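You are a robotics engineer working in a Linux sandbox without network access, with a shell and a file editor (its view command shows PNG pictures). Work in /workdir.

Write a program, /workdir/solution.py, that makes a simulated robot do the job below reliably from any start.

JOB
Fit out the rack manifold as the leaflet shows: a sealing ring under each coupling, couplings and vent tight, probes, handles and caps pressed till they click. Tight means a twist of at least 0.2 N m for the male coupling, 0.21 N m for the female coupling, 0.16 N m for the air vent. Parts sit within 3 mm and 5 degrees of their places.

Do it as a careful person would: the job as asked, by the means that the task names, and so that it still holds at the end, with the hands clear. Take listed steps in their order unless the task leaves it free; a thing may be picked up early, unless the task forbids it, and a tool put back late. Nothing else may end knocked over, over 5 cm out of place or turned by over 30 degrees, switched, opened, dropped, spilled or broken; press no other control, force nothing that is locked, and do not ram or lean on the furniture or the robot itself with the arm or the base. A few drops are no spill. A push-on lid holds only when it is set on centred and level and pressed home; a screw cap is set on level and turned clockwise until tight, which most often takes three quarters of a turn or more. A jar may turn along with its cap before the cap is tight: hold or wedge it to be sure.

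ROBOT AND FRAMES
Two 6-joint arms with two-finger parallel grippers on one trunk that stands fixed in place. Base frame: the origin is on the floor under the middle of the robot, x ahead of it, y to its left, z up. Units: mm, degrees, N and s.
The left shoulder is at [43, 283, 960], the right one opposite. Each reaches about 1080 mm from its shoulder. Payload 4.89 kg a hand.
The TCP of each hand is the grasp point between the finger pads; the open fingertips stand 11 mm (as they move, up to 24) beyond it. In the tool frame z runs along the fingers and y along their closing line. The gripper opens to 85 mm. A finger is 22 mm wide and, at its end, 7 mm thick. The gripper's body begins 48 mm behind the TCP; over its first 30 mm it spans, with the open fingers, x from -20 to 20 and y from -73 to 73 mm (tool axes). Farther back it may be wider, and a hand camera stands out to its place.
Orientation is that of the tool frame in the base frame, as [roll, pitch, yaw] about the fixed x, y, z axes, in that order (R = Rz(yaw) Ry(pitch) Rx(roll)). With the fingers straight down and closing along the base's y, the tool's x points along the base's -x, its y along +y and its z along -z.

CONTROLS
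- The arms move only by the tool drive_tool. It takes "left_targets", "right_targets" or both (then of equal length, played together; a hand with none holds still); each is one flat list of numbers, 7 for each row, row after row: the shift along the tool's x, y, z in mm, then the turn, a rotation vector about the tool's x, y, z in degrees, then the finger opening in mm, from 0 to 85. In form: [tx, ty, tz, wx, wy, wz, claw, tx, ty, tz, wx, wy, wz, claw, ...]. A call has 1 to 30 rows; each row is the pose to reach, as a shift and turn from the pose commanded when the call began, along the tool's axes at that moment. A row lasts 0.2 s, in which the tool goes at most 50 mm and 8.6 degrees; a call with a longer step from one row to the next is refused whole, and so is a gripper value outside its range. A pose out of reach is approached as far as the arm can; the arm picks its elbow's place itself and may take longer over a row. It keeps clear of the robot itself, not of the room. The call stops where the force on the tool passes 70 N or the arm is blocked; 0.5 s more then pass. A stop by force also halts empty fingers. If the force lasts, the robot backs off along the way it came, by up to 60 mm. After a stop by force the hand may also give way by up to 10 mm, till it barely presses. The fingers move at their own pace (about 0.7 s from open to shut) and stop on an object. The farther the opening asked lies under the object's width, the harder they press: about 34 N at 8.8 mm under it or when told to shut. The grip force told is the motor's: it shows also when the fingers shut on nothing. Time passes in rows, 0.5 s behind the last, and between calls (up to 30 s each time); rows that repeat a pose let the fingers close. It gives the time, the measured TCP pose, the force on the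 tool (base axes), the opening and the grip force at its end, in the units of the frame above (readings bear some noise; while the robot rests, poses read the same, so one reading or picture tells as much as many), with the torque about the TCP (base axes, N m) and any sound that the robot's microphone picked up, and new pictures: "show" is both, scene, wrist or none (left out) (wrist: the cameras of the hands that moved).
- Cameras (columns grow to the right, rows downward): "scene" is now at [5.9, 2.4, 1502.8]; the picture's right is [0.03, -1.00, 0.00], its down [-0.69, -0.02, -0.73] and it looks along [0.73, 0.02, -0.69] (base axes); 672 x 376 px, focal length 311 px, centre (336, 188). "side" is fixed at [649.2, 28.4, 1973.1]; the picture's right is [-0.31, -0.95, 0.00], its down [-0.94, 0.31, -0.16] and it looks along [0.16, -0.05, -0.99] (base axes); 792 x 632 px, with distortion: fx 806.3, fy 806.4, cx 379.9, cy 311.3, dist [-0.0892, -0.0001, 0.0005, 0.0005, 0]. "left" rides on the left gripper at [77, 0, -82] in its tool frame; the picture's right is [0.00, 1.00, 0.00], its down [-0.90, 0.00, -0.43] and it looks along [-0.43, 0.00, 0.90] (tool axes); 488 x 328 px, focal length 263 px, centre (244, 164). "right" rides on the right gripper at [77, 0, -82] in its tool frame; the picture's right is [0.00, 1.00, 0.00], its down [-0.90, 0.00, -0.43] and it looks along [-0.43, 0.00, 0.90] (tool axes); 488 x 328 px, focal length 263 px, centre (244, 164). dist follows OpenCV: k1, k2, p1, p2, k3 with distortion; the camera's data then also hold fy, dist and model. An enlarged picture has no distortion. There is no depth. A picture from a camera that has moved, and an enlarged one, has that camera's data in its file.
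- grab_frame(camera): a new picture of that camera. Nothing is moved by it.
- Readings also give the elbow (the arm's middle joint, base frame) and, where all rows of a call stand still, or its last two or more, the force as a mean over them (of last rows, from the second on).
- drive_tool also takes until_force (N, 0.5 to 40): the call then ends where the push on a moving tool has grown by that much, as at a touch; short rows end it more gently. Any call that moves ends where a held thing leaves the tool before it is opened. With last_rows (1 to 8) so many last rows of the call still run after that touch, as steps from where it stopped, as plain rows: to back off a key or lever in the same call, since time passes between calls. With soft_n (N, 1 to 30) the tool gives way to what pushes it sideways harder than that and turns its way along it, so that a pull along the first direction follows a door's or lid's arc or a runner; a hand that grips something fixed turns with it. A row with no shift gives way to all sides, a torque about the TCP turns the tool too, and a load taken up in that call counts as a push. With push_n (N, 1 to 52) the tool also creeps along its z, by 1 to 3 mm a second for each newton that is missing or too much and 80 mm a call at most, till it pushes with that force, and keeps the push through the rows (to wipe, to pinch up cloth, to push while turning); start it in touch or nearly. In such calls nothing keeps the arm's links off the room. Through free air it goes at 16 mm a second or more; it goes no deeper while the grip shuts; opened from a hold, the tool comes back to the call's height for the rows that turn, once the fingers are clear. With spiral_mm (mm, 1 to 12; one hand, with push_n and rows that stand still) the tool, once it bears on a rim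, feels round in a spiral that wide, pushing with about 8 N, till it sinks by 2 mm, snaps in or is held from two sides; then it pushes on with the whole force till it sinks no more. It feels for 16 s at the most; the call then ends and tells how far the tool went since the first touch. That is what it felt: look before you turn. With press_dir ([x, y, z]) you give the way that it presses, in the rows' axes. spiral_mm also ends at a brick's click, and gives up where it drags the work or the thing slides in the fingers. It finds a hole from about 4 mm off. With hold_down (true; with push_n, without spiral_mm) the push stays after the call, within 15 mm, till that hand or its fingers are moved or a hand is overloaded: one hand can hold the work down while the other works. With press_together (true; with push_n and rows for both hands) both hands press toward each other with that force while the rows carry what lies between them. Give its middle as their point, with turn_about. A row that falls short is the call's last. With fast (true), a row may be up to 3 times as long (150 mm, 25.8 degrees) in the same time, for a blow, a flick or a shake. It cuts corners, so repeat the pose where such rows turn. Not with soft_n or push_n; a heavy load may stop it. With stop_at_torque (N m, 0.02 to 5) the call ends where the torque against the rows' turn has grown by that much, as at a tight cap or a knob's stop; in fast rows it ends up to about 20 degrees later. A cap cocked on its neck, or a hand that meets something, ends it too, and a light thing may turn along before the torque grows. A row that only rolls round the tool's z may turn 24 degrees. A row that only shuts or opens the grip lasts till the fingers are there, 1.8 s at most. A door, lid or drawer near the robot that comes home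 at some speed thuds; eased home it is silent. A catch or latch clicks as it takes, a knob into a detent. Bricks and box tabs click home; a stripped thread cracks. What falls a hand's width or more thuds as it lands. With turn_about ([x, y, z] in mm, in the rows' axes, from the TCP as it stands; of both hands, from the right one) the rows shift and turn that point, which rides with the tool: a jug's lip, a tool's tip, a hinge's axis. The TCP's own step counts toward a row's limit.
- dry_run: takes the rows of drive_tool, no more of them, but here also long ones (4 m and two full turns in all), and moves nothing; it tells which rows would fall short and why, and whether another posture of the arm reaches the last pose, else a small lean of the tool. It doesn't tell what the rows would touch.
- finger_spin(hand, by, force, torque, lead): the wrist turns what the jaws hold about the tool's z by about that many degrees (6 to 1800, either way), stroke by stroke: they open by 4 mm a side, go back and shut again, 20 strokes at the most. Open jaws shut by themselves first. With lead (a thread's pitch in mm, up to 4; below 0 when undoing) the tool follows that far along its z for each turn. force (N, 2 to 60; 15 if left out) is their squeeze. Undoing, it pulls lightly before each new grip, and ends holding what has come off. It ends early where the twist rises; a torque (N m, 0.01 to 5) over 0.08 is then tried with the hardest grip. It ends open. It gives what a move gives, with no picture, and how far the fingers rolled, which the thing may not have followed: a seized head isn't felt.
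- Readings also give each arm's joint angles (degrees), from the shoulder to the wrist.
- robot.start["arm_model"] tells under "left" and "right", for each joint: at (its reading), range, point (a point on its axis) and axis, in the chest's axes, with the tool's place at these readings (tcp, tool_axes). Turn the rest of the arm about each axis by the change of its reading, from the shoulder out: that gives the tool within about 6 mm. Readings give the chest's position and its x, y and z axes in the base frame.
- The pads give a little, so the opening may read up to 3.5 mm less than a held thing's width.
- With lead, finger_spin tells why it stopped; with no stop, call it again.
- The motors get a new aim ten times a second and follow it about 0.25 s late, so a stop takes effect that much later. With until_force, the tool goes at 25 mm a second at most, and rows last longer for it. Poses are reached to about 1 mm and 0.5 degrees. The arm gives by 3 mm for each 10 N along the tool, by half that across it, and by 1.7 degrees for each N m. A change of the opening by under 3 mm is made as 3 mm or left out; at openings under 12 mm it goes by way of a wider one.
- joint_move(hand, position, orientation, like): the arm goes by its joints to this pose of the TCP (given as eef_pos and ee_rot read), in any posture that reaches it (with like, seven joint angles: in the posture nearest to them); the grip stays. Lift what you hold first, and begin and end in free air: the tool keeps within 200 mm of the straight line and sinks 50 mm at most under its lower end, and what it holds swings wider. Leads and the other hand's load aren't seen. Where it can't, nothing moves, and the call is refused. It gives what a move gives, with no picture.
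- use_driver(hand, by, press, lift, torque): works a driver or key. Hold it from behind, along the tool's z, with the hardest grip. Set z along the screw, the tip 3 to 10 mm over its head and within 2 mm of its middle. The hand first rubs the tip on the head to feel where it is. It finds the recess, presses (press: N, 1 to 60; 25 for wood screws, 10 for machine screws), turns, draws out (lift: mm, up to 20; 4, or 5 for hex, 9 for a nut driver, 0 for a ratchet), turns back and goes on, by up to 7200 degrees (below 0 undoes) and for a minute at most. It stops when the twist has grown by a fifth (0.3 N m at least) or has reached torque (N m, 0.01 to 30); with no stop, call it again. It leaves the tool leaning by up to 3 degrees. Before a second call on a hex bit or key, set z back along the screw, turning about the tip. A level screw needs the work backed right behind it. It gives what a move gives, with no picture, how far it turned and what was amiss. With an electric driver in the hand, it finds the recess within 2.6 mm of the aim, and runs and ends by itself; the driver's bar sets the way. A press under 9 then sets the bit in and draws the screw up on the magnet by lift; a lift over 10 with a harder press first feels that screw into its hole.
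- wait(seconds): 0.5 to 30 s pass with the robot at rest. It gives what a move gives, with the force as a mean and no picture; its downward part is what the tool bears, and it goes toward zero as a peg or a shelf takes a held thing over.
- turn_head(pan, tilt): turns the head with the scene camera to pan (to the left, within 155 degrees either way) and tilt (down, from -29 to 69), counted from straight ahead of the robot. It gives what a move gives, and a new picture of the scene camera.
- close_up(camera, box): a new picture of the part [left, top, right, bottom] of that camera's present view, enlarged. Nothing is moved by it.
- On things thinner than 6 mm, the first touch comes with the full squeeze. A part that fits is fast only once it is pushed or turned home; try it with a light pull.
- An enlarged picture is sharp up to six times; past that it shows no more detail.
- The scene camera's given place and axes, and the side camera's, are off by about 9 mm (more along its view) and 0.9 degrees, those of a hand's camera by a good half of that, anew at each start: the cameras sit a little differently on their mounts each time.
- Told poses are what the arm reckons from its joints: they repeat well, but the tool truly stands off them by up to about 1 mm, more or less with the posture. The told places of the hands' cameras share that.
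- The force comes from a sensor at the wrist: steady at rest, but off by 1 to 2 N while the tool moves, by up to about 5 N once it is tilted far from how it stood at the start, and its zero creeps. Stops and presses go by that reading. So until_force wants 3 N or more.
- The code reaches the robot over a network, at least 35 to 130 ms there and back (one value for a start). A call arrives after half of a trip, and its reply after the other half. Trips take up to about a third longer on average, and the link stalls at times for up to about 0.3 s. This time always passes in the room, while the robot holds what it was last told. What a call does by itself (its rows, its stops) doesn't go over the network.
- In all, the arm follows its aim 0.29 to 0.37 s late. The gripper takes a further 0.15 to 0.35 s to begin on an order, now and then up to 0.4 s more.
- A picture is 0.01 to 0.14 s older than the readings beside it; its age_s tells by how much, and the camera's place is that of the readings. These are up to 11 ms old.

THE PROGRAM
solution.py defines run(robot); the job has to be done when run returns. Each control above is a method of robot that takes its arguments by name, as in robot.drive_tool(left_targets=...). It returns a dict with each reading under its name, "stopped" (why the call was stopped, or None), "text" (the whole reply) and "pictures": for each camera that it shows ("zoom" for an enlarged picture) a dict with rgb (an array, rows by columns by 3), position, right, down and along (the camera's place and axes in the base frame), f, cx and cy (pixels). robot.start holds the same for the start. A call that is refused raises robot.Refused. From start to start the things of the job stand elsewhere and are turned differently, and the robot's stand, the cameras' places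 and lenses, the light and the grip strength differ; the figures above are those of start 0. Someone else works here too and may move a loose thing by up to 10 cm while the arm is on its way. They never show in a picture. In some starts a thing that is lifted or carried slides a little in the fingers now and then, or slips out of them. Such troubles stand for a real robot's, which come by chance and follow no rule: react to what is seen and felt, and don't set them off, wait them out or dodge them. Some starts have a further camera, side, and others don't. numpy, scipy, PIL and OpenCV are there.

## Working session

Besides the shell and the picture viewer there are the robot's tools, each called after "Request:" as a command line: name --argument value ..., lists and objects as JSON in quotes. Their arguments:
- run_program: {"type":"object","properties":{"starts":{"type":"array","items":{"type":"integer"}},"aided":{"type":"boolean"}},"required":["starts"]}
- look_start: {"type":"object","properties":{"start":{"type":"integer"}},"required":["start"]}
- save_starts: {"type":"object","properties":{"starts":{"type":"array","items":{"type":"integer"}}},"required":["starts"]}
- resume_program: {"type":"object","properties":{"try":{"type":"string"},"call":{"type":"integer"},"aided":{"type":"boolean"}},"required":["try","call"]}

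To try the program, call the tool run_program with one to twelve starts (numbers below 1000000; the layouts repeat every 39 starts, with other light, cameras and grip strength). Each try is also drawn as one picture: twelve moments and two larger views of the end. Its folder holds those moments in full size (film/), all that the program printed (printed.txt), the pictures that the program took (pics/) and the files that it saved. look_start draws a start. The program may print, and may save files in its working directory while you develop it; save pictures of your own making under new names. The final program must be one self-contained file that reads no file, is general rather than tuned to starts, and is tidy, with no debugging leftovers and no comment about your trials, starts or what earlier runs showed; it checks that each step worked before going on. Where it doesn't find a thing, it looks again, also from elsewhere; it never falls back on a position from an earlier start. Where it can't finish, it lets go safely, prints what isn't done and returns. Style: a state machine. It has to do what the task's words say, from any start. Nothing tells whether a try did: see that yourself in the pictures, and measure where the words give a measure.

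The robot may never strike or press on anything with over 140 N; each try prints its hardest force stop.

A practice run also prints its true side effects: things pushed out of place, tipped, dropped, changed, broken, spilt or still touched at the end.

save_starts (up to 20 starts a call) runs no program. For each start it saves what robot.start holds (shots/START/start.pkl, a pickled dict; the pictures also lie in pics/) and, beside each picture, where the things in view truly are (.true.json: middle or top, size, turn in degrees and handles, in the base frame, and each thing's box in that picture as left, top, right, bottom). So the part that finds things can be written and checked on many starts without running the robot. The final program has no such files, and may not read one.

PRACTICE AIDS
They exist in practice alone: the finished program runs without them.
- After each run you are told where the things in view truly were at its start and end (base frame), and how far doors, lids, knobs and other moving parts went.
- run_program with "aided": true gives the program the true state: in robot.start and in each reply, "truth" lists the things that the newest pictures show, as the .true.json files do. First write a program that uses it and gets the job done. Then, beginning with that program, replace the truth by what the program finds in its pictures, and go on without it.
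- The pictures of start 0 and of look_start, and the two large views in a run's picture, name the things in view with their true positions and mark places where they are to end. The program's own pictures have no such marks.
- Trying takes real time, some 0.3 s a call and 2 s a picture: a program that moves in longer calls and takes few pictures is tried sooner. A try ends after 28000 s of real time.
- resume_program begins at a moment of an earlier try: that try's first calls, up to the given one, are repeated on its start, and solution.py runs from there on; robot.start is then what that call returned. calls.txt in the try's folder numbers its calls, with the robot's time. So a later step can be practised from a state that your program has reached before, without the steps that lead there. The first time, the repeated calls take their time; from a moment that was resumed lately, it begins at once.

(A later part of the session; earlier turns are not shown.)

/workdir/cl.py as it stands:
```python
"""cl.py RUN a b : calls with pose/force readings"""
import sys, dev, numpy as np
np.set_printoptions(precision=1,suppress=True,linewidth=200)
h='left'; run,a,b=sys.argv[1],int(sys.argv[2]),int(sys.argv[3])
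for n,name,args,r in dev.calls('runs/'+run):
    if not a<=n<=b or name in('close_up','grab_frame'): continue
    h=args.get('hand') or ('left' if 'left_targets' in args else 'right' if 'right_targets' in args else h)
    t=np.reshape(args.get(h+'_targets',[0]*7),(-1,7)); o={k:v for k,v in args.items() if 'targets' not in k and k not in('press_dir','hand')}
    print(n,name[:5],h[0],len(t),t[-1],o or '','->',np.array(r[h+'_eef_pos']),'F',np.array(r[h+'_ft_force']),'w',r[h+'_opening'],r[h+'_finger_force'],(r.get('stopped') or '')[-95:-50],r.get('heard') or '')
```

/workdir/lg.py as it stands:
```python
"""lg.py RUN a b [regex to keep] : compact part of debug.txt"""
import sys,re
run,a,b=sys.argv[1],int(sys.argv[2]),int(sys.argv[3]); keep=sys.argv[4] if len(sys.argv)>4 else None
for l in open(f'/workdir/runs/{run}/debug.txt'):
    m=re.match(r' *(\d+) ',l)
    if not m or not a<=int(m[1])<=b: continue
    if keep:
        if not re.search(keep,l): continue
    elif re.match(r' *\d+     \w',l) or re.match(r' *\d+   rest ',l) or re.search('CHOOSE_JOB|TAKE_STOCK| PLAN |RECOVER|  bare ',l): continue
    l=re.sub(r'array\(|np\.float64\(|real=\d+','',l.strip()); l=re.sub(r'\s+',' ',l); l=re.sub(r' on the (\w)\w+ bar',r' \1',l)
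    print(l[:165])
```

Request:
run_program --starts '[42,43,44,45,46,49,51,53,54,56,57,58]'

```text
start 42: the program ran to its end; ended at 2514 s after 1436 calls; force stops 0; side effects: none; picture: runs/030_start42/film.png
truly, at the start (base frame, mm): rack manifold middle [824.0, 10.0, 777.0], turned 95.0 degrees; small sealing ring middle [721.0, 249.0, 761.0], turned -92.0 degrees; large sealing ring middle [723.0, 304.0, 761.0], turned -92.0 degrees; small sealing ring middle [783.0, 247.0, 761.0], turned -92.0 degrees; large sealing ring middle [785.0, 302.0, 761.0], turned -92.0 degrees; male coupling middle [826.0, -296.0, 762.0], turned 43.0 degrees; small dust cap middle [949.0, -76.0, 750.0], turned 174.0 degrees; female coupling middle [736.0, -402.0, 754.0], turned 114.0 degrees; large dust cap middle [593.0, -100.0, 747.0], turned 36.0 degrees; temperature probe middle [663.0, 154.0, 749.0], turned 113.0 degrees; valve handle middle [897.0, 225.0, 749.0], turned -6.0 degrees; male coupling middle [926.0, -191.0, 752.0], turned 100.0 degrees; small dust cap middle [960.0, -338.0, 750.0], turned 105.0 degrees; female coupling middle [697.0, -71.0, 754.0], turned 179.0 degrees; large dust cap middle [969.0, -280.0, 747.0], turned -86.0 degrees; temperature probe middle [644.0, 196.0, 749.0], turned -109.0 degrees
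truly, at the end (base frame, mm): rack manifold middle [795.0, -4.0, 777.0], turned 95.0 degrees; small sealing ring middle [839.0, -28.0, 806.0], turned -175.0 degrees; large sealing ring middle [834.0, 37.0, 806.0], turned -145.0 degrees; small sealing ring middle [756.0, -35.0, 806.0], turned -152.0 degrees; large sealing ring middle [750.0, 30.0, 806.0], turned -61.0 degrees; male coupling middle [839.0, -28.0, 825.0], turned 172.0 degrees; small dust cap middle [839.0, -28.0, 848.0], turned 33.0 degrees; female coupling middle [834.0, 37.0, 827.0], turned 160.0 degrees; large dust cap middle [834.0, 37.0, 855.0], turned 14.0 degrees; temperature probe middle [746.0, 79.0, 822.0], turned -174.0 degrees; valve handle middle [846.0, -104.0, 812.0], turned 95.0 degrees; male coupling middle [756.0, -35.0, 825.0], turned 5.0 degrees; small dust cap middle [756.0, -35.0, 848.0], turned 173.0 degrees; female coupling middle [750.0, 30.0, 827.0], turned 14.0 degrees; large dust cap middle [750.0, 30.0, 855.0], turned 50.0 degrees; temperature probe middle [829.0, 87.0, 822.0], turned 70.0 degrees
left: [] setbacks 4

start 43: the program ran to its end; ended at 2541 s after 1432 calls; force stops 0; side effects: none; picture: runs/030_start43/film.png
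truly, at the start (base frame, mm): rack manifold middle [724.0, 126.0, 777.0], turned 173.0 degrees; small sealing ring middle [807.0, 342.0, 761.0], turned -79.0 degrees; large sealing ring middle [797.0, 396.0, 761.0], turned -79.0 degrees; small sealing ring middle [868.0, 353.0, 761.0], turned -79.0 degrees; large sealing ring middle [858.0, 407.0, 761.0], turned -79.0 degrees; male coupling middle [806.0, -44.0, 752.0], turned 64.0 degrees; small dust cap middle [912.0, -165.0, 760.0], turned 139.0 degrees; female coupling middle [815.0, -101.0, 764.0], turned 11.0 degrees; large dust cap middle [691.0, -129.0, 747.0], turned -123.0 degrees; temperature probe middle [693.0, 382.0, 749.0], turned 100.0 degrees; valve handle middle [703.0, 438.0, 747.0], turned -99.0 degrees; male coupling middle [985.0, -110.0, 752.0], turned -169.0 degrees; small dust cap middle [884.0, -17.0, 750.0], turned 65.0 degrees; female coupling middle [934.0, -255.0, 764.0], turned -27.0 degrees; large dust cap middle [968.0, 63.0, 747.0], turned -147.0 degrees; temperature probe middle [986.0, 370.0, 749.0], turned 141.0 degrees
truly, at the end (base frame, mm): rack manifold middle [723.0, 126.0, 777.0], turned 173.0 degrees; small sealing ring middle [745.0, 81.0, 806.0], turned -59.0 degrees; large sealing ring middle [681.0, 89.0, 806.0], turned -49.0 degrees; small sealing ring middle [755.0, 165.0, 806.0], turned -63.0 degrees; large sealing ring middle [691.0, 172.0, 806.0], turned -107.0 degrees; male coupling middle [755.0, 165.0, 825.0], turned 44.0 degrees; small dust cap middle [755.0, 165.0, 848.0], turned 67.0 degrees; female coupling middle [691.0, 172.0, 827.0], turned 130.0 degrees; large dust cap middle [691.0, 172.0, 855.0], turned -80.0 degrees; temperature probe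 middle [632.0, 95.0, 821.0], turned -91.0 degrees; valve handle middle [832.0, 156.0, 812.0], turned -6.0 degrees; male coupling middle [746.0, 81.0, 825.0], turned 31.0 degrees; small dust cap middle [746.0, 81.0, 848.0], turned 104.0 degrees; female coupling middle [681.0, 89.0, 827.0], turned -87.0 degrees; large dust cap middle [681.0, 89.0, 855.0], turned -38.0 degrees; temperature probe middle [641.0, 178.0, 822.0], turned -38.0 degrees
left: [] setbacks 3

start 44: the program ran to its end; ended at 2268 s after 1271 calls; force stops 0; side effects: none; picture: runs/030_start44/film.png
truly, at the start (base frame, mm): rack manifold middle [790.0, -33.0, 777.0], turned -90.0 degrees; small sealing ring middle [700.0, 193.0, 761.0], turned -77.0 degrees; large sealing ring middle [688.0, 247.0, 761.0], turned -77.0 degrees; small sealing ring middle [760.0, 207.0, 761.0], turned -77.0 degrees; large sealing ring middle [748.0, 261.0, 761.0], turned -77.0 degrees; male coupling middle [668.0, -81.0, 752.0], turned -4.0 degrees; small dust cap middle [662.0, -212.0, 750.0], turned 44.0 degrees; female coupling middle [925.0, -398.0, 754.0], turned 110.0 degrees; large dust cap middle [802.0, -461.0, 747.0], turned 11.0 degrees; temperature probe middle [986.0, -135.0, 749.0], turned -166.0 degrees; valve handle middle [784.0, 147.0, 747.0], turned -178.0 degrees; male coupling middle [706.0, -257.0, 762.0], turned -111.0 degrees; small dust cap middle [595.0, -306.0, 750.0], turned 43.0 degrees; female coupling middle [850.0, -257.0, 764.0], turned 143.0 degrees; large dust cap middle [914.0, -169.0, 747.0], turned -136.0 degrees; temperature probe middle [960.0, 105.0, 749.0], turned -103.0 degrees
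truly, at the end (base frame, mm): rack manifold middle [790.0, -32.0, 777.0], turned -90.0 degrees; small sealing ring middle [748.0, -4.0, 806.0], turned -64.0 degrees; large sealing ring middle [748.0, -69.0, 806.0], turned -94.0 degrees; small sealing ring middle [832.0, -4.0, 806.0], turned -129.0 degrees; large sealing ring middle [831.0, -69.0, 806.0], turned -8.0 degrees; male coupling middle [748.0, -4.0, 825.0], turned 111.0 degrees; small dust cap middle [748.0, -4.0, 848.0], turned 25.0 degrees; female coupling middle [748.0, -69.0, 827.0], turned 35.0 degrees; large dust cap middle [748.0, -69.0, 855.0], turned -23.0 degrees; temperature probe middle [832.0, -120.0, 822.0], turned 174.0 degrees; valve handle middle [748.0, 73.0, 812.0], turned -90.0 degrees; male coupling middle [832.0, -5.0, 825.0], turned -9.0 degrees; small dust cap middle [832.0, -5.0, 848.0], turned -15.0 degrees; female coupling middle [832.0, -70.0, 827.0], turned 112.0 degrees; large dust cap middle [832.0, -70.0, 855.0], turned -119.0 degrees; temperature probe middle [748.0, -119.0, 822.0], turned 140.0 degrees
left: [] setbacks 1

start 45: the program ran to its end; ended at 2349 s after 1295 calls; force stops 0; side effects: none; picture: runs/030_start45/film.png
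truly, at the start (base frame, mm): rack manifold middle [813.0, 44.0, 777.0], turned -22.0 degrees; small sealing ring middle [775.0, 312.0, 761.0], turned -96.0 degrees; large sealing ring middle [781.0, 366.0, 761.0], turned -96.0 degrees; small sealing ring middle [837.0, 305.0, 761.0], turned -96.0 degrees; large sealing ring middle [842.0, 360.0, 761.0], turned -96.0 degrees; male coupling middle [929.0, -142.0, 762.0], turned 125.0 degrees; small dust cap middle [874.0, -127.0, 750.0], turned 10.0 degrees; female coupling middle [824.0, -107.0, 755.0], turned 60.0 degrees; large dust cap middle [590.0, -249.0, 747.0], turned 99.0 degrees; temperature probe middle [783.0, 212.0, 749.0], turned -117.0 degrees; valve handle middle [829.0, 462.0, 747.0], turned 177.0 degrees; male coupling middle [789.0, -293.0, 762.0], turned -51.0 degrees; small dust cap middle [807.0, -359.0, 750.0], turned 84.0 degrees; female coupling middle [981.0, -307.0, 754.0], turned -21.0 degrees; large dust cap middle [700.0, -292.0, 747.0], turned -100.0 degrees; temperature probe middle [688.0, 314.0, 749.0], turned 71.0 degrees
truly, at the end (base frame, mm): rack manifold middle [734.0, 99.0, 777.0], turned -22.0 degrees; small sealing ring middle [723.0, 148.0, 806.0], turned -85.0 degrees; large sealing ring middle [783.0, 125.0, 806.0], turned -152.0 degrees; small sealing ring middle [692.0, 71.0, 806.0], turned -157.0 degrees; large sealing ring middle [753.0, 47.0, 806.0], turned -67.0 degrees; male coupling middle [692.0, 70.0, 825.0], turned 21.0 degrees; small dust cap middle [692.0, 70.0, 848.0], turned -20.0 degrees; female coupling middle [753.0, 47.0, 827.0], turned -156.0 degrees; large dust cap middle [753.0, 47.0, 855.0], turned 59.0 degrees; temperature probe middle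 [799.0, 28.0, 822.0], turned -126.0 degrees; valve handle middle [621.0, 99.0, 812.0], turned 158.0 degrees; male coupling middle [723.0, 149.0, 825.0], turned 161.0 degrees; small dust cap middle [723.0, 149.0, 848.0], turned 157.0 degrees; female coupling middle [784.0, 125.0, 827.0], turned 3.0 degrees; large dust cap middle [784.0, 125.0, 855.0], turned -147.0 degrees; temperature probe middle [830.0, 106.0, 822.0], turned -103.0 degrees
left: [] setbacks 2

start 46: the program ran to its end; ended at 2382 s after 1316 calls; force stops 0; side effects: none; picture: runs/030_start46/film.png
truly, at the start (base frame, mm): rack manifold middle [790.0, 67.0, 777.0], turned -90.0 degrees; small sealing ring middle [756.0, 300.0, 761.0], turned -84.0 degrees; large sealing ring middle [751.0, 355.0, 761.0], turned -84.0 degrees; small sealing ring middle [818.0, 306.0, 761.0], turned -84.0 degrees; large sealing ring middle [812.0, 361.0, 761.0], turned -84.0 degrees; male coupling middle [672.0, 112.0, 752.0], turned 109.0 degrees; small dust cap middle [915.0, 210.0, 750.0], turned -6.0 degrees; female coupling middle [648.0, -333.0, 754.0], turned 139.0 degrees; large dust cap middle [795.0, -301.0, 757.0], turned 93.0 degrees; temperature probe middle [885.0, 266.0, 749.0], turned -84.0 degrees; valve handle middle [923.0, 391.0, 747.0], turned -78.0 degrees; male coupling middle [762.0, -352.0, 752.0], turned -152.0 degrees; small dust cap middle [652.0, -265.0, 750.0], turned -180.0 degrees; female coupling middle [682.0, -163.0, 754.0], turned -151.0 degrees; large dust cap middle [1040.0, -142.0, 747.0], turned 72.0 degrees; temperature probe middle [680.0, 369.0, 749.0], turned 72.0 degrees
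truly, at the end (base frame, mm): rack manifold middle [790.0, 67.0, 777.0], turned -90.0 degrees; small sealing ring middle [748.0, 95.0, 806.0], turned -137.0 degrees; large sealing ring middle [748.0, 30.0, 806.0], turned -119.0 degrees; small sealing ring middle [832.0, 95.0, 806.0], turned -93.0 degrees; large sealing ring middle [832.0, 30.0, 806.0], turned -77.0 degrees; male coupling middle [748.0, 95.0, 825.0], turned 59.0 degrees; small dust cap middle [748.0, 95.0, 848.0], turned 15.0 degrees; female coupling middle [748.0, 30.0, 827.0], turned 24.0 degrees; large dust cap middle [748.0, 30.0, 855.0], turned 128.0 degrees; temperature probe middle [832.0, -20.0, 822.0], turned 147.0 degrees; valve handle middle [748.0, 172.0, 812.0], turned -90.0 degrees; male coupling middle [832.0, 95.0, 825.0], turned 2.0 degrees; small dust cap middle [832.0, 95.0, 848.0], turned 147.0 degrees; female coupling middle [832.0, 30.0, 827.0], turned -124.0 degrees; large dust cap middle [832.0, 30.0, 855.0], turned -136.0 degrees; temperature probe middle [748.0, -20.0, 822.0], turned -175.0 degrees
left: [] setbacks 1

start 49: the program ran to its end; ended at 2189 s after 1234 calls; force stops 0; side effects: none; picture: runs/030_start49/film.png
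truly, at the start (base frame, mm): rack manifold middle [662.0, 91.0, 777.0], turned 18.0 degrees; small sealing ring middle [738.0, 295.0, 761.0], turned -90.0 degrees; large sealing ring middle [738.0, 350.0, 761.0], turned -90.0 degrees; small sealing ring middle [800.0, 295.0, 761.0], turned -90.0 degrees; large sealing ring middle [800.0, 350.0, 761.0], turned -90.0 degrees; male coupling middle [687.0, -54.0, 754.0], turned 87.0 degrees; small dust cap middle [849.0, -153.0, 760.0], turned 28.0 degrees; female coupling middle [931.0, -203.0, 754.0], turned -109.0 degrees; large dust cap middle [754.0, -183.0, 757.0], turned -130.0 degrees; temperature probe middle [684.0, 479.0, 749.0], turned -58.0 degrees; valve handle middle [934.0, 327.0, 747.0], turned 10.0 degrees; male coupling middle [655.0, -144.0, 752.0], turned -175.0 degrees; small dust cap middle [669.0, -107.0, 750.0], turned -16.0 degrees; female coupling middle [932.0, -322.0, 754.0], turned -131.0 degrees; large dust cap middle [618.0, -252.0, 747.0], turned -73.0 degrees; temperature probe middle [957.0, 372.0, 749.0], turned 74.0 degrees
truly, at the end (base frame, mm): rack manifold middle [662.0, 90.0, 777.0], turned 18.0 degrees; small sealing ring middle [623.0, 122.0, 806.0], turned -138.0 degrees; large sealing ring middle [684.0, 142.0, 806.0], turned -72.0 degrees; small sealing ring middle [648.0, 42.0, 806.0], turned -89.0 degrees; large sealing ring middle [710.0, 62.0, 806.0], turned -135.0 degrees; male coupling middle [648.0, 42.0, 825.0], turned -59.0 degrees; small dust cap middle [648.0, 42.0, 848.0], turned 85.0 degrees; female coupling middle [710.0, 62.0, 827.0], turned -69.0 degrees; large dust cap middle [710.0, 62.0, 855.0], turned -147.0 degrees; temperature probe middle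 [758.0, 77.0, 822.0], turned -44.0 degrees; valve handle middle [575.0, 18.0, 812.0], turned 18.0 degrees; male coupling middle [623.0, 122.0, 825.0], turned -125.0 degrees; small dust cap middle [623.0, 122.0, 848.0], turned -36.0 degrees; female coupling middle [684.0, 142.0, 827.0], turned 98.0 degrees; large dust cap middle [684.0, 142.0, 855.0], turned -106.0 degrees; temperature probe middle [732.0, 157.0, 821.0], turned 116.0 degrees
left: [] setbacks 1

start 51: the program ran to its end; ended at 3748 s after 2274 calls; force stops 0; side effects: mf probe1 is still touched; picture: runs/030_start51/film.png
truly, at the start (base frame, mm): rack manifold middle [774.0, 32.0, 777.0], turned 169.0 degrees; small sealing ring middle [670.0, 323.0, 761.0], turned -84.0 degrees; large sealing ring middle [664.0, 378.0, 761.0], turned -84.0 degrees; small sealing ring middle [731.0, 329.0, 761.0], turned -84.0 degrees; large sealing ring middle [726.0, 384.0, 761.0], turned -84.0 degrees; male coupling middle [676.0, -219.0, 752.0], turned -79.0 degrees; small dust cap middle [982.0, -309.0, 750.0], turned -22.0 degrees; female coupling middle [688.0, -143.0, 754.0], turned 99.0 degrees; large dust cap middle [732.0, -275.0, 757.0], turned 83.0 degrees; temperature probe middle [861.0, 217.0, 749.0], turned 107.0 degrees; valve handle middle [940.0, 194.0, 747.0], turned -142.0 degrees; male coupling middle [802.0, -338.0, 752.0], turned -177.0 degrees; small dust cap middle [551.0, -346.0, 750.0], turned -140.0 degrees; female coupling middle [673.0, -271.0, 754.0], turned -41.0 degrees; large dust cap middle [967.0, -259.0, 747.0], turned -168.0 degrees; temperature probe middle [677.0, 264.0, 749.0], turned -114.0 degrees
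truly, at the end (base frame, mm): rack manifold middle [548.0, 111.0, 777.0], turned 129.0 degrees; small sealing ring middle [598.0, 116.0, 806.0], turned -111.0 degrees; large sealing ring middle [492.0, 114.0, 806.0], turned -164.0 degrees; small sealing ring middle [532.0, 63.0, 806.0], turned 151.0 degrees; large sealing ring middle [557.0, 167.0, 806.0], turned -103.0 degrees; male coupling middle [598.0, 116.0, 825.0], turned -110.0 degrees; small dust cap middle [598.0, 116.0, 848.0], turned -8.0 degrees; female coupling middle [557.0, 166.0, 827.0], turned 154.0 degrees; large dust cap middle [557.0, 166.0, 855.0], turned 42.0 degrees; temperature probe middle [110.0, -25.0, 149.0], turned -32.0 degrees; valve handle middle [646.0, 56.0, 812.0], turned -51.0 degrees; male coupling middle [533.0, 63.0, 825.0], turned -23.0 degrees; small dust cap middle [533.0, 63.0, 848.0], turned -130.0 degrees; female coupling middle [492.0, 113.0, 827.0], turned -37.0 degrees; large dust cap middle [492.0, 113.0, 855.0], turned -147.0 degrees; temperature probe middle [460.0, 152.0, 822.0], turned -143.0 degrees
left: ['white probe on the return bar', 'white probe on the supply bar'] setbacks 9

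start 53: the program ran to its end; ended at 2464 s after 1368 calls; force stops 0; side effects: none; picture: runs/030_start53/film.png
truly, at the start (base frame, mm): rack manifold middle [791.0, 123.0, 777.0], turned 1.0 degrees; small sealing ring middle [708.0, 290.0, 761.0], turned -82.0 degrees; large sealing ring middle [701.0, 344.0, 761.0], turned -82.0 degrees; small sealing ring middle [769.0, 298.0, 761.0], turned -82.0 degrees; large sealing ring middle [762.0, 353.0, 761.0], turned -82.0 degrees; male coupling middle [710.0, -14.0, 752.0], turned 130.0 degrees; small dust cap middle [812.0, -121.0, 750.0], turned -141.0 degrees; female coupling middle [692.0, -174.0, 754.0], turned 32.0 degrees; large dust cap middle [788.0, -230.0, 757.0], turned 44.0 degrees; temperature probe middle [812.0, 258.0, 749.0], turned 102.0 degrees; valve handle middle [970.0, 352.0, 747.0], turned -80.0 degrees; male coupling middle [908.0, -90.0, 752.0], turned -20.0 degrees; small dust cap middle [1027.0, -17.0, 750.0], turned 65.0 degrees; female coupling middle [1018.0, -224.0, 754.0], turned -7.0 degrees; large dust cap middle [634.0, -302.0, 747.0], turned -11.0 degrees; temperature probe middle [643.0, 444.0, 749.0], turned -98.0 degrees
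truly, at the end (base frame, mm): rack manifold middle [771.0, 128.0, 777.0], turned 1.0 degrees; small sealing ring middle [742.0, 169.0, 806.0], turned -109.0 degrees; large sealing ring middle [809.0, 87.0, 806.0], turned -54.0 degrees; small sealing ring middle [744.0, 85.0, 806.0], turned -70.0 degrees; large sealing ring middle [807.0, 170.0, 806.0], turned -120.0 degrees; male coupling middle [744.0, 85.0, 825.0], turned -38.0 degrees; small dust cap middle [744.0, 85.0, 848.0], turned -114.0 degrees; female coupling middle [809.0, 86.0, 827.0], turned -10.0 degrees; large dust cap middle [809.0, 86.0, 855.0], turned 142.0 degrees; temperature probe middle [859.0, 87.0, 822.0], turned 102.0 degrees; valve handle middle [667.0, 84.0, 812.0], turned 1.0 degrees; male coupling middle [742.0, 169.0, 825.0], turned 48.0 degrees; small dust cap middle [742.0, 169.0, 848.0], turned 163.0 degrees; female coupling middle [807.0, 170.0, 827.0], turned 103.0 degrees; large dust cap middle [807.0, 170.0, 855.0], turned 58.0 degrees; temperature probe middle [857.0, 171.0, 822.0], turned 87.0 degrees
left: [] setbacks 0

start 54: the program ran to its end; ended at 2317 s after 1306 calls; force stops 1, the hardest at 70 N; side effects: none; picture: runs/030_start54/film.png
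truly, at the start (base frame, mm): rack manifold middle [790.0, 67.0, 777.0], turned -90.0 degrees; small sealing ring middle [689.0, 309.0, 761.0], turned -98.0 degrees; large sealing ring middle [696.0, 364.0, 761.0], turned -98.0 degrees; small sealing ring middle [750.0, 301.0, 761.0], turned -98.0 degrees; large sealing ring middle [758.0, 355.0, 761.0], turned -98.0 degrees; male coupling middle [925.0, -187.0, 752.0], turned -102.0 degrees; small dust cap middle [946.0, 19.0, 750.0], turned 97.0 degrees; female coupling middle [765.0, -243.0, 764.0], turned 150.0 degrees; large dust cap middle [779.0, -329.0, 754.0], turned 71.0 degrees; temperature probe middle [664.0, 106.0, 749.0], turned 1.0 degrees; valve handle middle [948.0, 343.0, 747.0], turned -51.0 degrees; male coupling middle [855.0, -171.0, 762.0], turned -50.0 degrees; small dust cap middle [776.0, -279.0, 760.0], turned 165.0 degrees; female coupling middle [682.0, -320.0, 756.0], turned 124.0 degrees; large dust cap middle [623.0, -138.0, 747.0], turned -116.0 degrees; temperature probe middle [900.0, 238.0, 749.0], turned 131.0 degrees
truly, at the end (base frame, mm): rack manifold middle [789.0, 66.0, 777.0], turned -90.0 degrees; small sealing ring middle [748.0, 94.0, 806.0], turned -73.0 degrees; large sealing ring middle [748.0, 29.0, 806.0], turned -69.0 degrees; small sealing ring middle [831.0, 94.0, 806.0], turned -82.0 degrees; large sealing ring middle [831.0, 29.0, 806.0], turned -61.0 degrees; male coupling middle [748.0, 94.0, 825.0], turned 122.0 degrees; small dust cap middle [748.0, 94.0, 848.0], turned 53.0 degrees; female coupling middle [747.0, 29.0, 827.0], turned -47.0 degrees; large dust cap middle [747.0, 29.0, 855.0], turned 74.0 degrees; temperature probe middle [747.0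, -21.0, 822.0], turned -173.0 degrees; valve handle middle [748.0, 171.0, 812.0], turned -91.0 degrees; male coupling middle [832.0, 94.0, 825.0], turned 47.0 degrees; small dust cap middle [832.0, 94.0, 848.0], turned -156.0 degrees; female coupling middle [831.0, 29.0, 827.0], turned -174.0 degrees; large dust cap middle [831.0, 29.0, 855.0], turned -178.0 degrees; temperature probe middle [831.0, -21.0, 822.0], turned 160.0 degrees
left: [] setbacks 1

start 56: the program ran to its end; ended at 2323 s after 1266 calls; force stops 0; side effects: none; picture: runs/030_start56/film.png
truly, at the start (base frame, mm): rack manifold middle [710.0, 43.0, 777.0], turned 1.0 degrees; small sealing ring middle [737.0, 286.0, 761.0], turned -92.0 degrees; large sealing ring middle [739.0, 341.0, 761.0], turned -92.0 degrees; small sealing ring middle [799.0, 284.0, 761.0], turned -92.0 degrees; large sealing ring middle [801.0, 339.0, 761.0], turned -92.0 degrees; male coupling middle [905.0, -351.0, 752.0], turned -22.0 degrees; small dust cap middle [801.0, -362.0, 750.0], turned -109.0 degrees; female coupling middle [668.0, -98.0, 754.0], turned -118.0 degrees; large dust cap middle [708.0, -243.0, 757.0], turned -114.0 degrees; temperature probe middle [660.0, 293.0, 749.0], turned 134.0 degrees; valve handle middle [921.0, 292.0, 747.0], turned -77.0 degrees; male coupling middle [932.0, -167.0, 752.0], turned -166.0 degrees; small dust cap middle [649.0, -296.0, 750.0], turned -20.0 degrees; female coupling middle [913.0, -240.0, 759.0], turned 18.0 degrees; large dust cap middle [723.0, -328.0, 754.0], turned 18.0 degrees; temperature probe middle [955.0, 78.0, 749.0], turned -65.0 degrees
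truly, at the end (base frame, mm): rack manifold middle [708.0, 41.0, 777.0], turned 0.0 degrees; small sealing ring middle [680.0, 83.0, 806.0], turned -91.0 degrees; small sealing ring middle [679.0, -1.0, 806.0], turned -89.0 degrees; large sealing ring middle [745.0, -1.0, 806.0], turned -74.0 degrees; male coupling middle [680.0, -1.0, 825.0], turned 153.0 degrees; small dust cap middle [680.0, -1.0, 848.0], turned -98.0 degrees; female coupling middle [745.0, -1.0, 827.0], turned -116.0 degrees; large dust cap middle [745.0, -1.0, 855.0], turned -97.0 degrees; temperature probe middle [794.0, 84.0, 822.0], turned 84.0 degrees; valve handle middle [603.0, -2.0, 812.0], turned 2.0 degrees; male coupling middle [679.0, 83.0, 825.0], turned 164.0 degrees; small dust cap middle [679.0, 83.0, 848.0], turned 63.0 degrees; female coupling middle [744.0, 83.0, 827.0], turned 44.0 degrees; large dust cap middle [744.0, 83.0, 855.0], turned 144.0 degrees; temperature probe middle [795.0, 0.0, 822.0], turned 89.0 degrees; valve handle middle [602.0, 82.0, 812.0], turned 2.0 degrees
left: [] setbacks 1

start 57: the program ran to its end; ended at 2816 s after 1553 calls; force stops 0; side effects: none; picture: runs/030_start57/film.png
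truly, at the start (base frame, mm): rack manifold middle [706.0, 76.0, 777.0], turned -153.0 degrees; small sealing ring middle [737.0, 373.0, 761.0], turned -99.0 degrees; large sealing ring middle [746.0, 427.0, 761.0], turned -99.0 degrees; small sealing ring middle [799.0, 363.0, 761.0], turned -99.0 degrees; large sealing ring middle [807.0, 417.0, 761.0], turned -99.0 degrees; male coupling middle [873.0, -119.0, 762.0], turned 103.0 degrees; small dust cap middle [944.0, -72.0, 750.0], turned 86.0 degrees; female coupling middle [933.0, 80.0, 754.0], turned -95.0 degrees; large dust cap middle [756.0, -300.0, 747.0], turned -1.0 degrees; temperature probe middle [634.0, 344.0, 749.0], turned 39.0 degrees; valve handle middle [648.0, 271.0, 747.0], turned -40.0 degrees; male coupling middle [925.0, 27.0, 752.0], turned -147.0 degrees; small dust cap middle [929.0, -170.0, 750.0], turned 30.0 degrees; female coupling middle [936.0, -296.0, 754.0], turned 139.0 degrees; large dust cap middle [864.0, -269.0, 757.0], turned 17.0 degrees; temperature probe middle [845.0, 343.0, 759.0], turned 128.0 degrees
truly, at the end (base frame, mm): rack manifold middle [624.0, 169.0, 777.0], turned -141.0 degrees; small sealing ring middle [620.0, 219.0, 806.0], turned -140.0 degrees; large sealing ring middle [622.0, 113.0, 806.0], turned -114.0 degrees; small sealing ring middle [672.0, 154.0, 806.0], turned -92.0 degrees; large sealing ring middle [569.0, 179.0, 806.0], turned -175.0 degrees; male coupling middle [620.0, 219.0, 825.0], turned -18.0 degrees; small dust cap middle [620.0, 219.0, 848.0], turned 90.0 degrees; female coupling middle [569.0, 179.0, 827.0], turned 4.0 degrees; large dust cap middle [570.0, 180.0, 860.0], turned -25.0 degrees; temperature probe middle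 [582.0, 82.0, 822.0], turned 74.0 degrees; valve handle middle [680.0, 267.0, 812.0], turned 39.0 degrees; male coupling middle [672.0, 154.0, 825.0], turned -3.0 degrees; small dust cap middle [672.0, 154.0, 848.0], turned 62.0 degrees; female coupling middle [621.0, 113.0, 827.0], turned 23.0 degrees; large dust cap middle [621.0, 113.0, 855.0], turned 69.0 degrees; temperature probe middle [530.0, 148.0, 822.0], turned -135.0 degrees
left: ['blue large cap on the supply bar'] setbacks 3

start 58: the program ran to its end; ended at 2471 s after 1469 calls; force stops 0; side effects: none; picture: runs/030_start58/film.png
truly, at the start (base frame, mm): rack manifold middle [779.0, -32.0, 777.0], turned -90.0 degrees; small sealing ring middle [743.0, 202.0, 761.0], turned -90.0 degrees; large sealing ring middle [743.0, 257.0, 761.0], turned -90.0 degrees; small sealing ring middle [805.0, 203.0, 761.0], turned -90.0 degrees; large sealing ring middle [805.0, 258.0, 761.0], turned -90.0 degrees; male coupling middle [917.0, -383.0, 752.0], turned -12.0 degrees; small dust cap middle [626.0, -49.0, 750.0], turned 44.0 degrees; female coupling middle [665.0, -213.0, 755.0], turned 81.0 degrees; large dust cap middle [594.0, -334.0, 747.0], turned 84.0 degrees; temperature probe middle [884.0, 342.0, 759.0], turned 98.0 degrees; valve handle middle [667.0, 337.0, 747.0], turned 143.0 degrees; male coupling middle [825.0, -255.0, 762.0], turned 7.0 degrees; small dust cap middle [578.0, -388.0, 750.0], turned -24.0 degrees; female coupling middle [805.0, -433.0, 754.0], turned 88.0 degrees; large dust cap middle [917.0, -168.0, 747.0], turned -26.0 degrees; temperature probe middle [898.0, 258.0, 759.0], turned 0.0 degrees
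truly, at the end (base frame, mm): rack manifold middle [779.0, -32.0, 777.0], turned -90.0 degrees; small sealing ring middle [737.0, -4.0, 806.0], turned -68.0 degrees; large sealing ring middle [737.0, -69.0, 806.0], turned -58.0 degrees; small sealing ring middle [822.0, -4.0, 806.0], turned -75.0 degrees; large sealing ring middle [821.0, -69.0, 806.0], turned 134.0 degrees; male coupling middle [737.0, -4.0, 825.0], turned 150.0 degrees; small dust cap middle [737.0, -4.0, 848.0], turned 16.0 degrees; female coupling middle [737.0, -69.0, 827.0], turned -3.0 degrees; large dust cap middle [737.0, -69.0, 855.0], turned 64.0 degrees; temperature probe middle [737.0, -119.0, 822.0], turned -179.0 degrees; valve handle middle [737.0, 73.0, 812.0], turned 90.0 degrees; male coupling middle [821.0, -4.0, 825.0], turned 18.0 degrees; small dust cap middle [821.0, -4.0, 848.0], turned -66.0 degrees; female coupling middle [821.0, -69.0, 827.0], turned -168.0 degrees; large dust cap middle [821.0, -69.0, 855.0], turned -35.0 degrees; temperature probe middle [821.0, -119.0, 822.0], turned -180.0 degrees
left: [] setbacks 3
```

```bash
cd /workdir; rm -rf exp/src_030; cp -r src exp/src_030; for d in runs/030_start*; do echo "== ${d:5}"; grep -E "SETBACK|RESPOT" $d/debug.txt | sed 's/ on the \(.\)[a-z]* bar/ \1/g' | cut -c1-170; done
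```

```text
== 030_start42
 418 SETBACK FIT orange large ring s | the left arm was stopped: stopped in row 3 (left hand): the held thing left the tool; the commanded pose is now the measured one
 450 SETBACK FIT orange large ring s | the fingers did not close on the orange large ring
 613 SETBACK MOVE_PART red female coupling r | the right arm was stopped: stopped in row 5 (right hand): the held thing left the tool; the commanded pose is now the measu
 793 SETBACK MOVE_PART brass air vent r | the right arm was stopped: stopped in row 10 (right hand): the held thing left the tool; the commanded pose is now the measured 
1429 RESPOT head [-4.21  9.45 -0.    0.    0.    1.32]
1433 RESPOT hand [-0.22 -0.35  0.    0.   -0.    0.35]
== 030_start43
 619 SETBACK MOVE_PART blue female coupling s | the fingers met something on their way to the blue female coupling
 637 SETBACK MOVE_PART blue female coupling s | the right arm was stopped: stopped in row 5 (right hand): the held thing left the tool; the commanded pose is now the meas
 912 SETBACK FIT white probe s | the left arm was stopped: stopped in row 3 (left hand): the held thing left the tool; the commanded pose is now the measured one
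1425 RESPOT head [-50.96 -21.51  -0.    -0.     0.    -0.03]
1430 RESPOT hand [ 0.46  0.18  0.   -0.   -0.   -0.06]
== 030_start44
1150 SETBACK FIT red large cap r | the fingers did not close on the red large cap
1266 RESPOT head [ -2.01 -21.29   0.    -0.    -0.    -0.34]
1269 RESPOT hand [-0.43 -0.05  0.   -0.   -0.   -0.15]
== 030_start45
 543 SETBACK MOVE_PART red female coupling r | the right arm was stopped: stopped in row 3 (right hand): the held thing left the tool; the commanded pose is now the measu
 768 SETBACK MOVE_PART white probe r | the left arm was stopped: stopped in row 3 (left hand): the held thing left the tool; the commanded pose is now the measured one
1288 RESPOT head [-10.44  -9.54  -0.    -0.     0.    -0.19]
1292 RESPOT hand [-0.49  0.07  0.   -0.   -0.   -0.2 ]
== 030_start46
 711 SETBACK MOVE_PART brass air vent r | the brass air vent is not where it was
1311 RESPOT head [12.51 22.2   0.    0.   -0.    0.18]
1314 RESPOT hand [-0.08 -0.04  0.   -0.   -0.   -0.17]
== 030_start49
 491 SETBACK MOVE_PART red female coupling r | the red female coupling is not where it was
1227 RESPOT head [26.99 16.49  0.    0.   -0.    0.21]
1232 RESPOT hand [-0.71  0.31  0.    0.   -0.    0.12]
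== 030_start51
 791 SETBACK FEEL_SEAT white probe r | the white probe r does not sit in its place
 807 SETBACK LOCATE white probe r | the manifold has been moved
 887 SETBACK FIT white probe r | the place for the white probe r is not where it was
 987 SETBACK FIT white probe r | the place for the white probe r is not where it was
1077 SETBACK FIT white probe r | the place for the white probe r is not where it was
1163 SETBACK FIT white probe r | the place for the white probe r is not where it was
1265 SETBACK FIT white probe r | the left arm was stopped: stopped in row 2 (left hand): the held thing left the tool; the commanded pose is now the measured one
1584 SETBACK SEARCH white probe r | the white probe is nowhere to be seen
1870 SETBACK SEARCH white probe s | the white probe is nowhere to be seen
2271 RESPOT head [-17.39 -19.98  -0.    -0.     0.     0.15]
2273 RESPOT hand [-0.37  1.22 -0.    0.    0.   -0.2 ]
== 030_start53
1362 RESPOT head [-2.55 10.73 -0.   -0.    0.   -0.24]
1366 RESPOT hand [-0.22  0.07  0.    0.   -0.   -0.12]
== 030_start54
 772 SETBACK MOVE_PART white probe r | the white probe is not where it was
1299 RESPOT head [ 2.34 24.46  0.    0.    0.   -0.24]
1303 RESPOT hand [-0.18 -0.03  0.    0.   -0.   -0.36]
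== 030_start56
 705 SETBACK FIT blue female coupling s | the blue female coupling s does not go in
1260 RESPOT head [-4.54  7.79 -0.    0.    0.   -0.64]
1263 RESPOT hand [ 0.27  0.34  0.   -0.   -0.   -0.75]
== 030_start57
 433 SETBACK MOVE_PART blue male coupling s | the fingers did not close on the blue male coupling
1184 SETBACK FEEL_SEAT blue large cap s | the blue large cap s does not sit in its place
1548 SETBACK SEARCH blue large cap s | the blue large cap is nowhere to be seen
1550 RESPOT head [ 9.44 -7.61  0.    0.   -0.    0.2 ]
1552 RESPOT hand [ 0.14 -0.1   0.    0.   -0.   -0.07]
== 030_start58
 390 SETBACK FIT orange large ring r | the right arm was stopped: stopped in row 2 (right hand): the held thing left the tool; the commanded pose is now the measured one
 429 SETBACK FIT orange large ring r | the fingers did not close on the orange large ring
 554 SETBACK FIT red male coupling r | the right arm was stopped: stopped in row 3 (right hand): the held thing left the tool; the commanded pose is now the measured one
1462 RESPOT head [  0.95 -24.53   0.    -0.    -0.     0.71]
1466 RESPOT hand [-0.26  0.49  0.   -0.   -0.   -0.23]
```

```bash
cd /workdir && tail -60 runs/030_start57/debug.txt | sed 's/ on the \(.\)[a-z]* bar/ \1/g; s/  */ /g' | cut -c1-190
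```

```text
1329 bare tray 0.02
1330 blue large cap None
1330 CHOOSE_JOB left t=2440 real=2385
1330 LOCATE left blue large cap s t=2440 real=2385
1330 SEARCH left t=2440 real=2385
1330 SURVEY left t=2440 real=2385
1332 manifold score 0.70 [-0.43 0.03 -0. 0. 0. -0.1 ]
1371 fixtures [('tray', array([809., 420.]), -9), ('tray', array([ 797., -181.]), 0), ('carton', array([ 950., -419.]), 5), ('carton', array([950., 621.]), -4), ('carton', array([ 780., -429
1371 TAKE_STOCK right t=2502 real=2427
1388 identify [628.4 144.21 746.12] [('blue large cap', np.float64(0.59), np.float64(0.42))]
1388 rest blue large cap [ 0.35 2.76 -2.44] lean 11.1 q 0.59 -> 0.53 True
1388 blue large cap (array([647.9, 140.2, 756.1]), array([-0.53, -0.85, 0. ]), 0.53)
1388 CHOOSE_JOB left t=2529 real=2442
1388 LOCATE left blue large cap s t=2529 real=2442
1395 gone blue large cap [647.86 140.25 756.06] q 0.00 was 0.53
1395 identify [653.82 42.8 746.12] [('blue large cap', np.float64(0.44), np.float64(0.37))]
1395 located blue large cap (array([666.15, 60.11, 759.28]), array([-0.89, 0.37, 0.26]), 0.44)
1395 PLAN left t=2534 real=2447
1395 moves left False None None
1395 moves right False None None
1395 moves left True None None
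1395 moves right True None None
1395 SHIFT_MANIFOLD left t=2534 real=2462
1395 drag [-90. 110. 0.] tilt 20 left [-66. 42. 46.91] []
1410 manifold score 0.62 [ 4.12 14.6 0. -0. -0. 11.34]
1410 CHOOSE_JOB left t=2594 real=2553
1410 LOCATE left blue large cap s t=2594 real=2553
1415 bare manifold 0.02
1416 gone blue large cap [666.15 60.11 759.28] q 0.00 was 0.44
1416 located blue large cap False
1416 LOCATE left blue large cap s t=2601 real=2558
1416 SEARCH left t=2601 real=2558
1420 TAKE_STOCK left t=2606 real=2561
1425 bare manifold 0.01
1426 blue large cap None
1426 CHOOSE_JOB left t=2612 real=2565
1426 LOCATE left blue large cap s t=2612 real=2565
1426 SEARCH left t=2612 real=2565
1460 TAKE_STOCK left t=2670 real=2597
1482 blue large cap None
1482 CHOOSE_JOB right t=2700 real=2614
1482 LOCATE right blue large cap s t=2700 real=2614
1482 SEARCH right t=2700 real=2614
1482 SURVEY right t=2700 real=2614
1485 manifold score 0.62 [-0.66 0.21 0. -0. 0. -0.04]
1529 fixtures [('tray', array([810., 420.]), -9), ('tray', array([ 798., -177.]), 0), ('carton', array([949., 621.]), -4), ('carton', array([779., 631.]), 3), ('carton', array([ 950., -418.]
1529 TAKE_STOCK right t=2771 real=2657
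1548 identify [600.68 193.91 799.12] [('blue large cap', np.float64(0.35), np.float64(0.21))]
1548 blue large cap None
1548 CHOOSE_JOB left t=2798 real=2672
1548 LOCATE left blue large cap s t=2798 real=2672
1548 SEARCH left t=2798 real=2672
1548 SETBACK SEARCH blue large cap s | the blue large cap is nowhere to be seen
1548 RECOVER left t=2798 real=2672
1548 CHOOSE_JOB left t=2798 real=2672
1548 FINISH left t=2798 real=2672
1550 scene score 0.66
1550 RESPOT head [ 9.44 -7.61 0. 0. -0. 0.2 ]
1552 manifold score 0.62 [-9.27 7.54 0. 0. -0. -0.27]
1552 RESPOT hand [ 0.14 -0.1 0. 0. -0. -0.07]
```

```bash
cd /workdir && python3 lg.py 030_start57 1150 1200 | cut -c1-190; python3 cl.py 030_start57 1168 1184 | cut -c1-190
```

```text
1153 cap end blue large cap side 1 facing 0.99 ratio 0.99
1153 located blue large cap ([ 756.98, -298.89, 747.62]), [-0., -0., 1.]), 0.94)
1153 FIT right t=2169 
1155 place blue large cap s [-0.2 -0.18 0. ] q 0.90
1157 pre-grasp blue large cap q 0.98 seen 1.00 moved 0.3 turn 0.0
1163 grip blue large cap width 31.8 of 32 force 31.2 tilt 0 cost 0.3 patch on pad [ 0. 0. -4.5] miss [-0.6 -0.57 0.43]
1166 in hand blue large cap q 0.35 near 0.47 far 0.63 shift 1.8 [ 2.64 0.9 -1.49] axis [-3.16 -0.72 0.09]
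1168 in hand blue large cap q 0.60 near 0.62 far 0.60 shift 0.2 [0.18 0.07 0.02] axis [ 0. -0. -0.]
1171 lowered blue large cap s left 13.1 of 10.5 [0.21 0.14] F [0.1 0.3 1.3]
1173 lowered blue large cap s left 9.1 of 10.5 [0.31 0.44] F [-0.1 0.2 1.2]
1174 lowered blue large cap s left 6.3 of 10.5 [-0.09 0.24] F [-0.2 0.3 0.7] it sank and bears again, or i
1177 FEEL_SEAT right blue large cap s t=2216 
1183 top blue large cap s proud 9.6
1184 SETBACK FEEL_SEAT blue large cap s | the blue large cap s does not sit in its place
1184 SEARCH right t=2226 
1169 drive r 2 [ 0.5  0.1 10.   0.   0.   0.  23. ]  -> [655.3  98.1 888.9] F [0.1 0.1 0.3] w 31.8 31.2  
1170 drive r 2 [ 0.   0.  -0.3 -0.1 -0.  -0.  23. ]  -> [655.4  98.2 889.1] F [0.  0.1 0.4] w 31.8 31.7  
1171 drive r 19 [ 1.   0.2 18.5  0.   0.   0.  23. ] {'until_force': 4} -> [655.4  98.2 886. ] F [0.1 0.3 1.3] w 31.8 31.0  much as was asked; the commanded pose now li 
1172 drive r 5 [ 0.  0.  0.  0.  0.  0. 23.] {'push_n': 10} -> [656.2  98.5 882.9] F [1.6 0.2 7.3] w 31.8 31.7  
1173 drive r 1 [-0.2 -0.  -3.   0.   0.   0.  23. ]  -> [655.5  98.5 882. ] F [-0.1  0.2  1.2] w 31.8 31.4  
1174 drive r 2 [ 0.  0.  0.  0.  0.  0. 23.] {'push_n': 10, 'spiral_mm': 4} -> [655.1  98.3 879.2] F [-0.2  0.3  0.7] w 31.4 31.0  it sank and bears again, or is held from two 
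1175 drive r 2 [ 0.   0.   0.   0.   0.   0.  41.4]  -> [655.   98.3 879.2] F [0.  0.2 0.4] w 41.4 0.1  
1176 drive r 2 [-0.3 -0.2 -8.   0.   0.   0.  41.4]  -> [655.2  98.5 887.2] F [-0.4  0.6 -0.3] w 41.4 0.1  
1177 drive r 2 [ -0.6  -0.3 -13.9   0.    0.    0.   41.4]  -> [655.2  98.5 901.3] F [-0.1  0.3 -0.2] w 41.4 0.0  
1178 drive r 4 [ 0.6  0.3 -8.  -1.1  2.3  2.6  0. ]  -> [654.7  98.6 908.7] F [-0.6  0.3 -0.4] w 0.0 24.0  
1179 drive r 2 [0. 0. 8. 0. 0. 0. 0.]  -> [654.8  98.5 900.7] F [-0.4  0.1  0.2] w 0.0 24.0  
1180 drive r 2 [ 0.4  0.  -0.2 -0.  -0.1 -0.1  0. ]  -> [654.8  98.5 900.7] F [-0.2  0.   0.4] w 0.0 23.9  
1181 drive r 2 [ 0.4  0.  -0.2 -0.  -0.1 -0.1  0. ]  -> [653.4  98.3 901.2] F [-0.5 -0.1 -0.1] w 0.0 23.7  
1182 drive r 2 [-0.3 -0.2  0.  -0.1 -0.   0.2  0. ]  -> [653.4  98.3 901.1] F [-0.5  0.5 -0.1] w 0.0 23.9  
1183 drive r 25 [-0.4  0.1 29.4  0.2  0.2  0.   0. ] {'until_force': 4} -> [654.3  98.5 896.2] F [0.2 0.3 1.4] w 0.0 21.9  much as was asked; the commanded pose now li 
1184 drive r 3 [ -0.1   0.1 -30.    0.    0.    0.    0. ]  -> [654.2  98.4 926.1] F [-0.4  0.5 -0.5] w 0.0 24.1  
```

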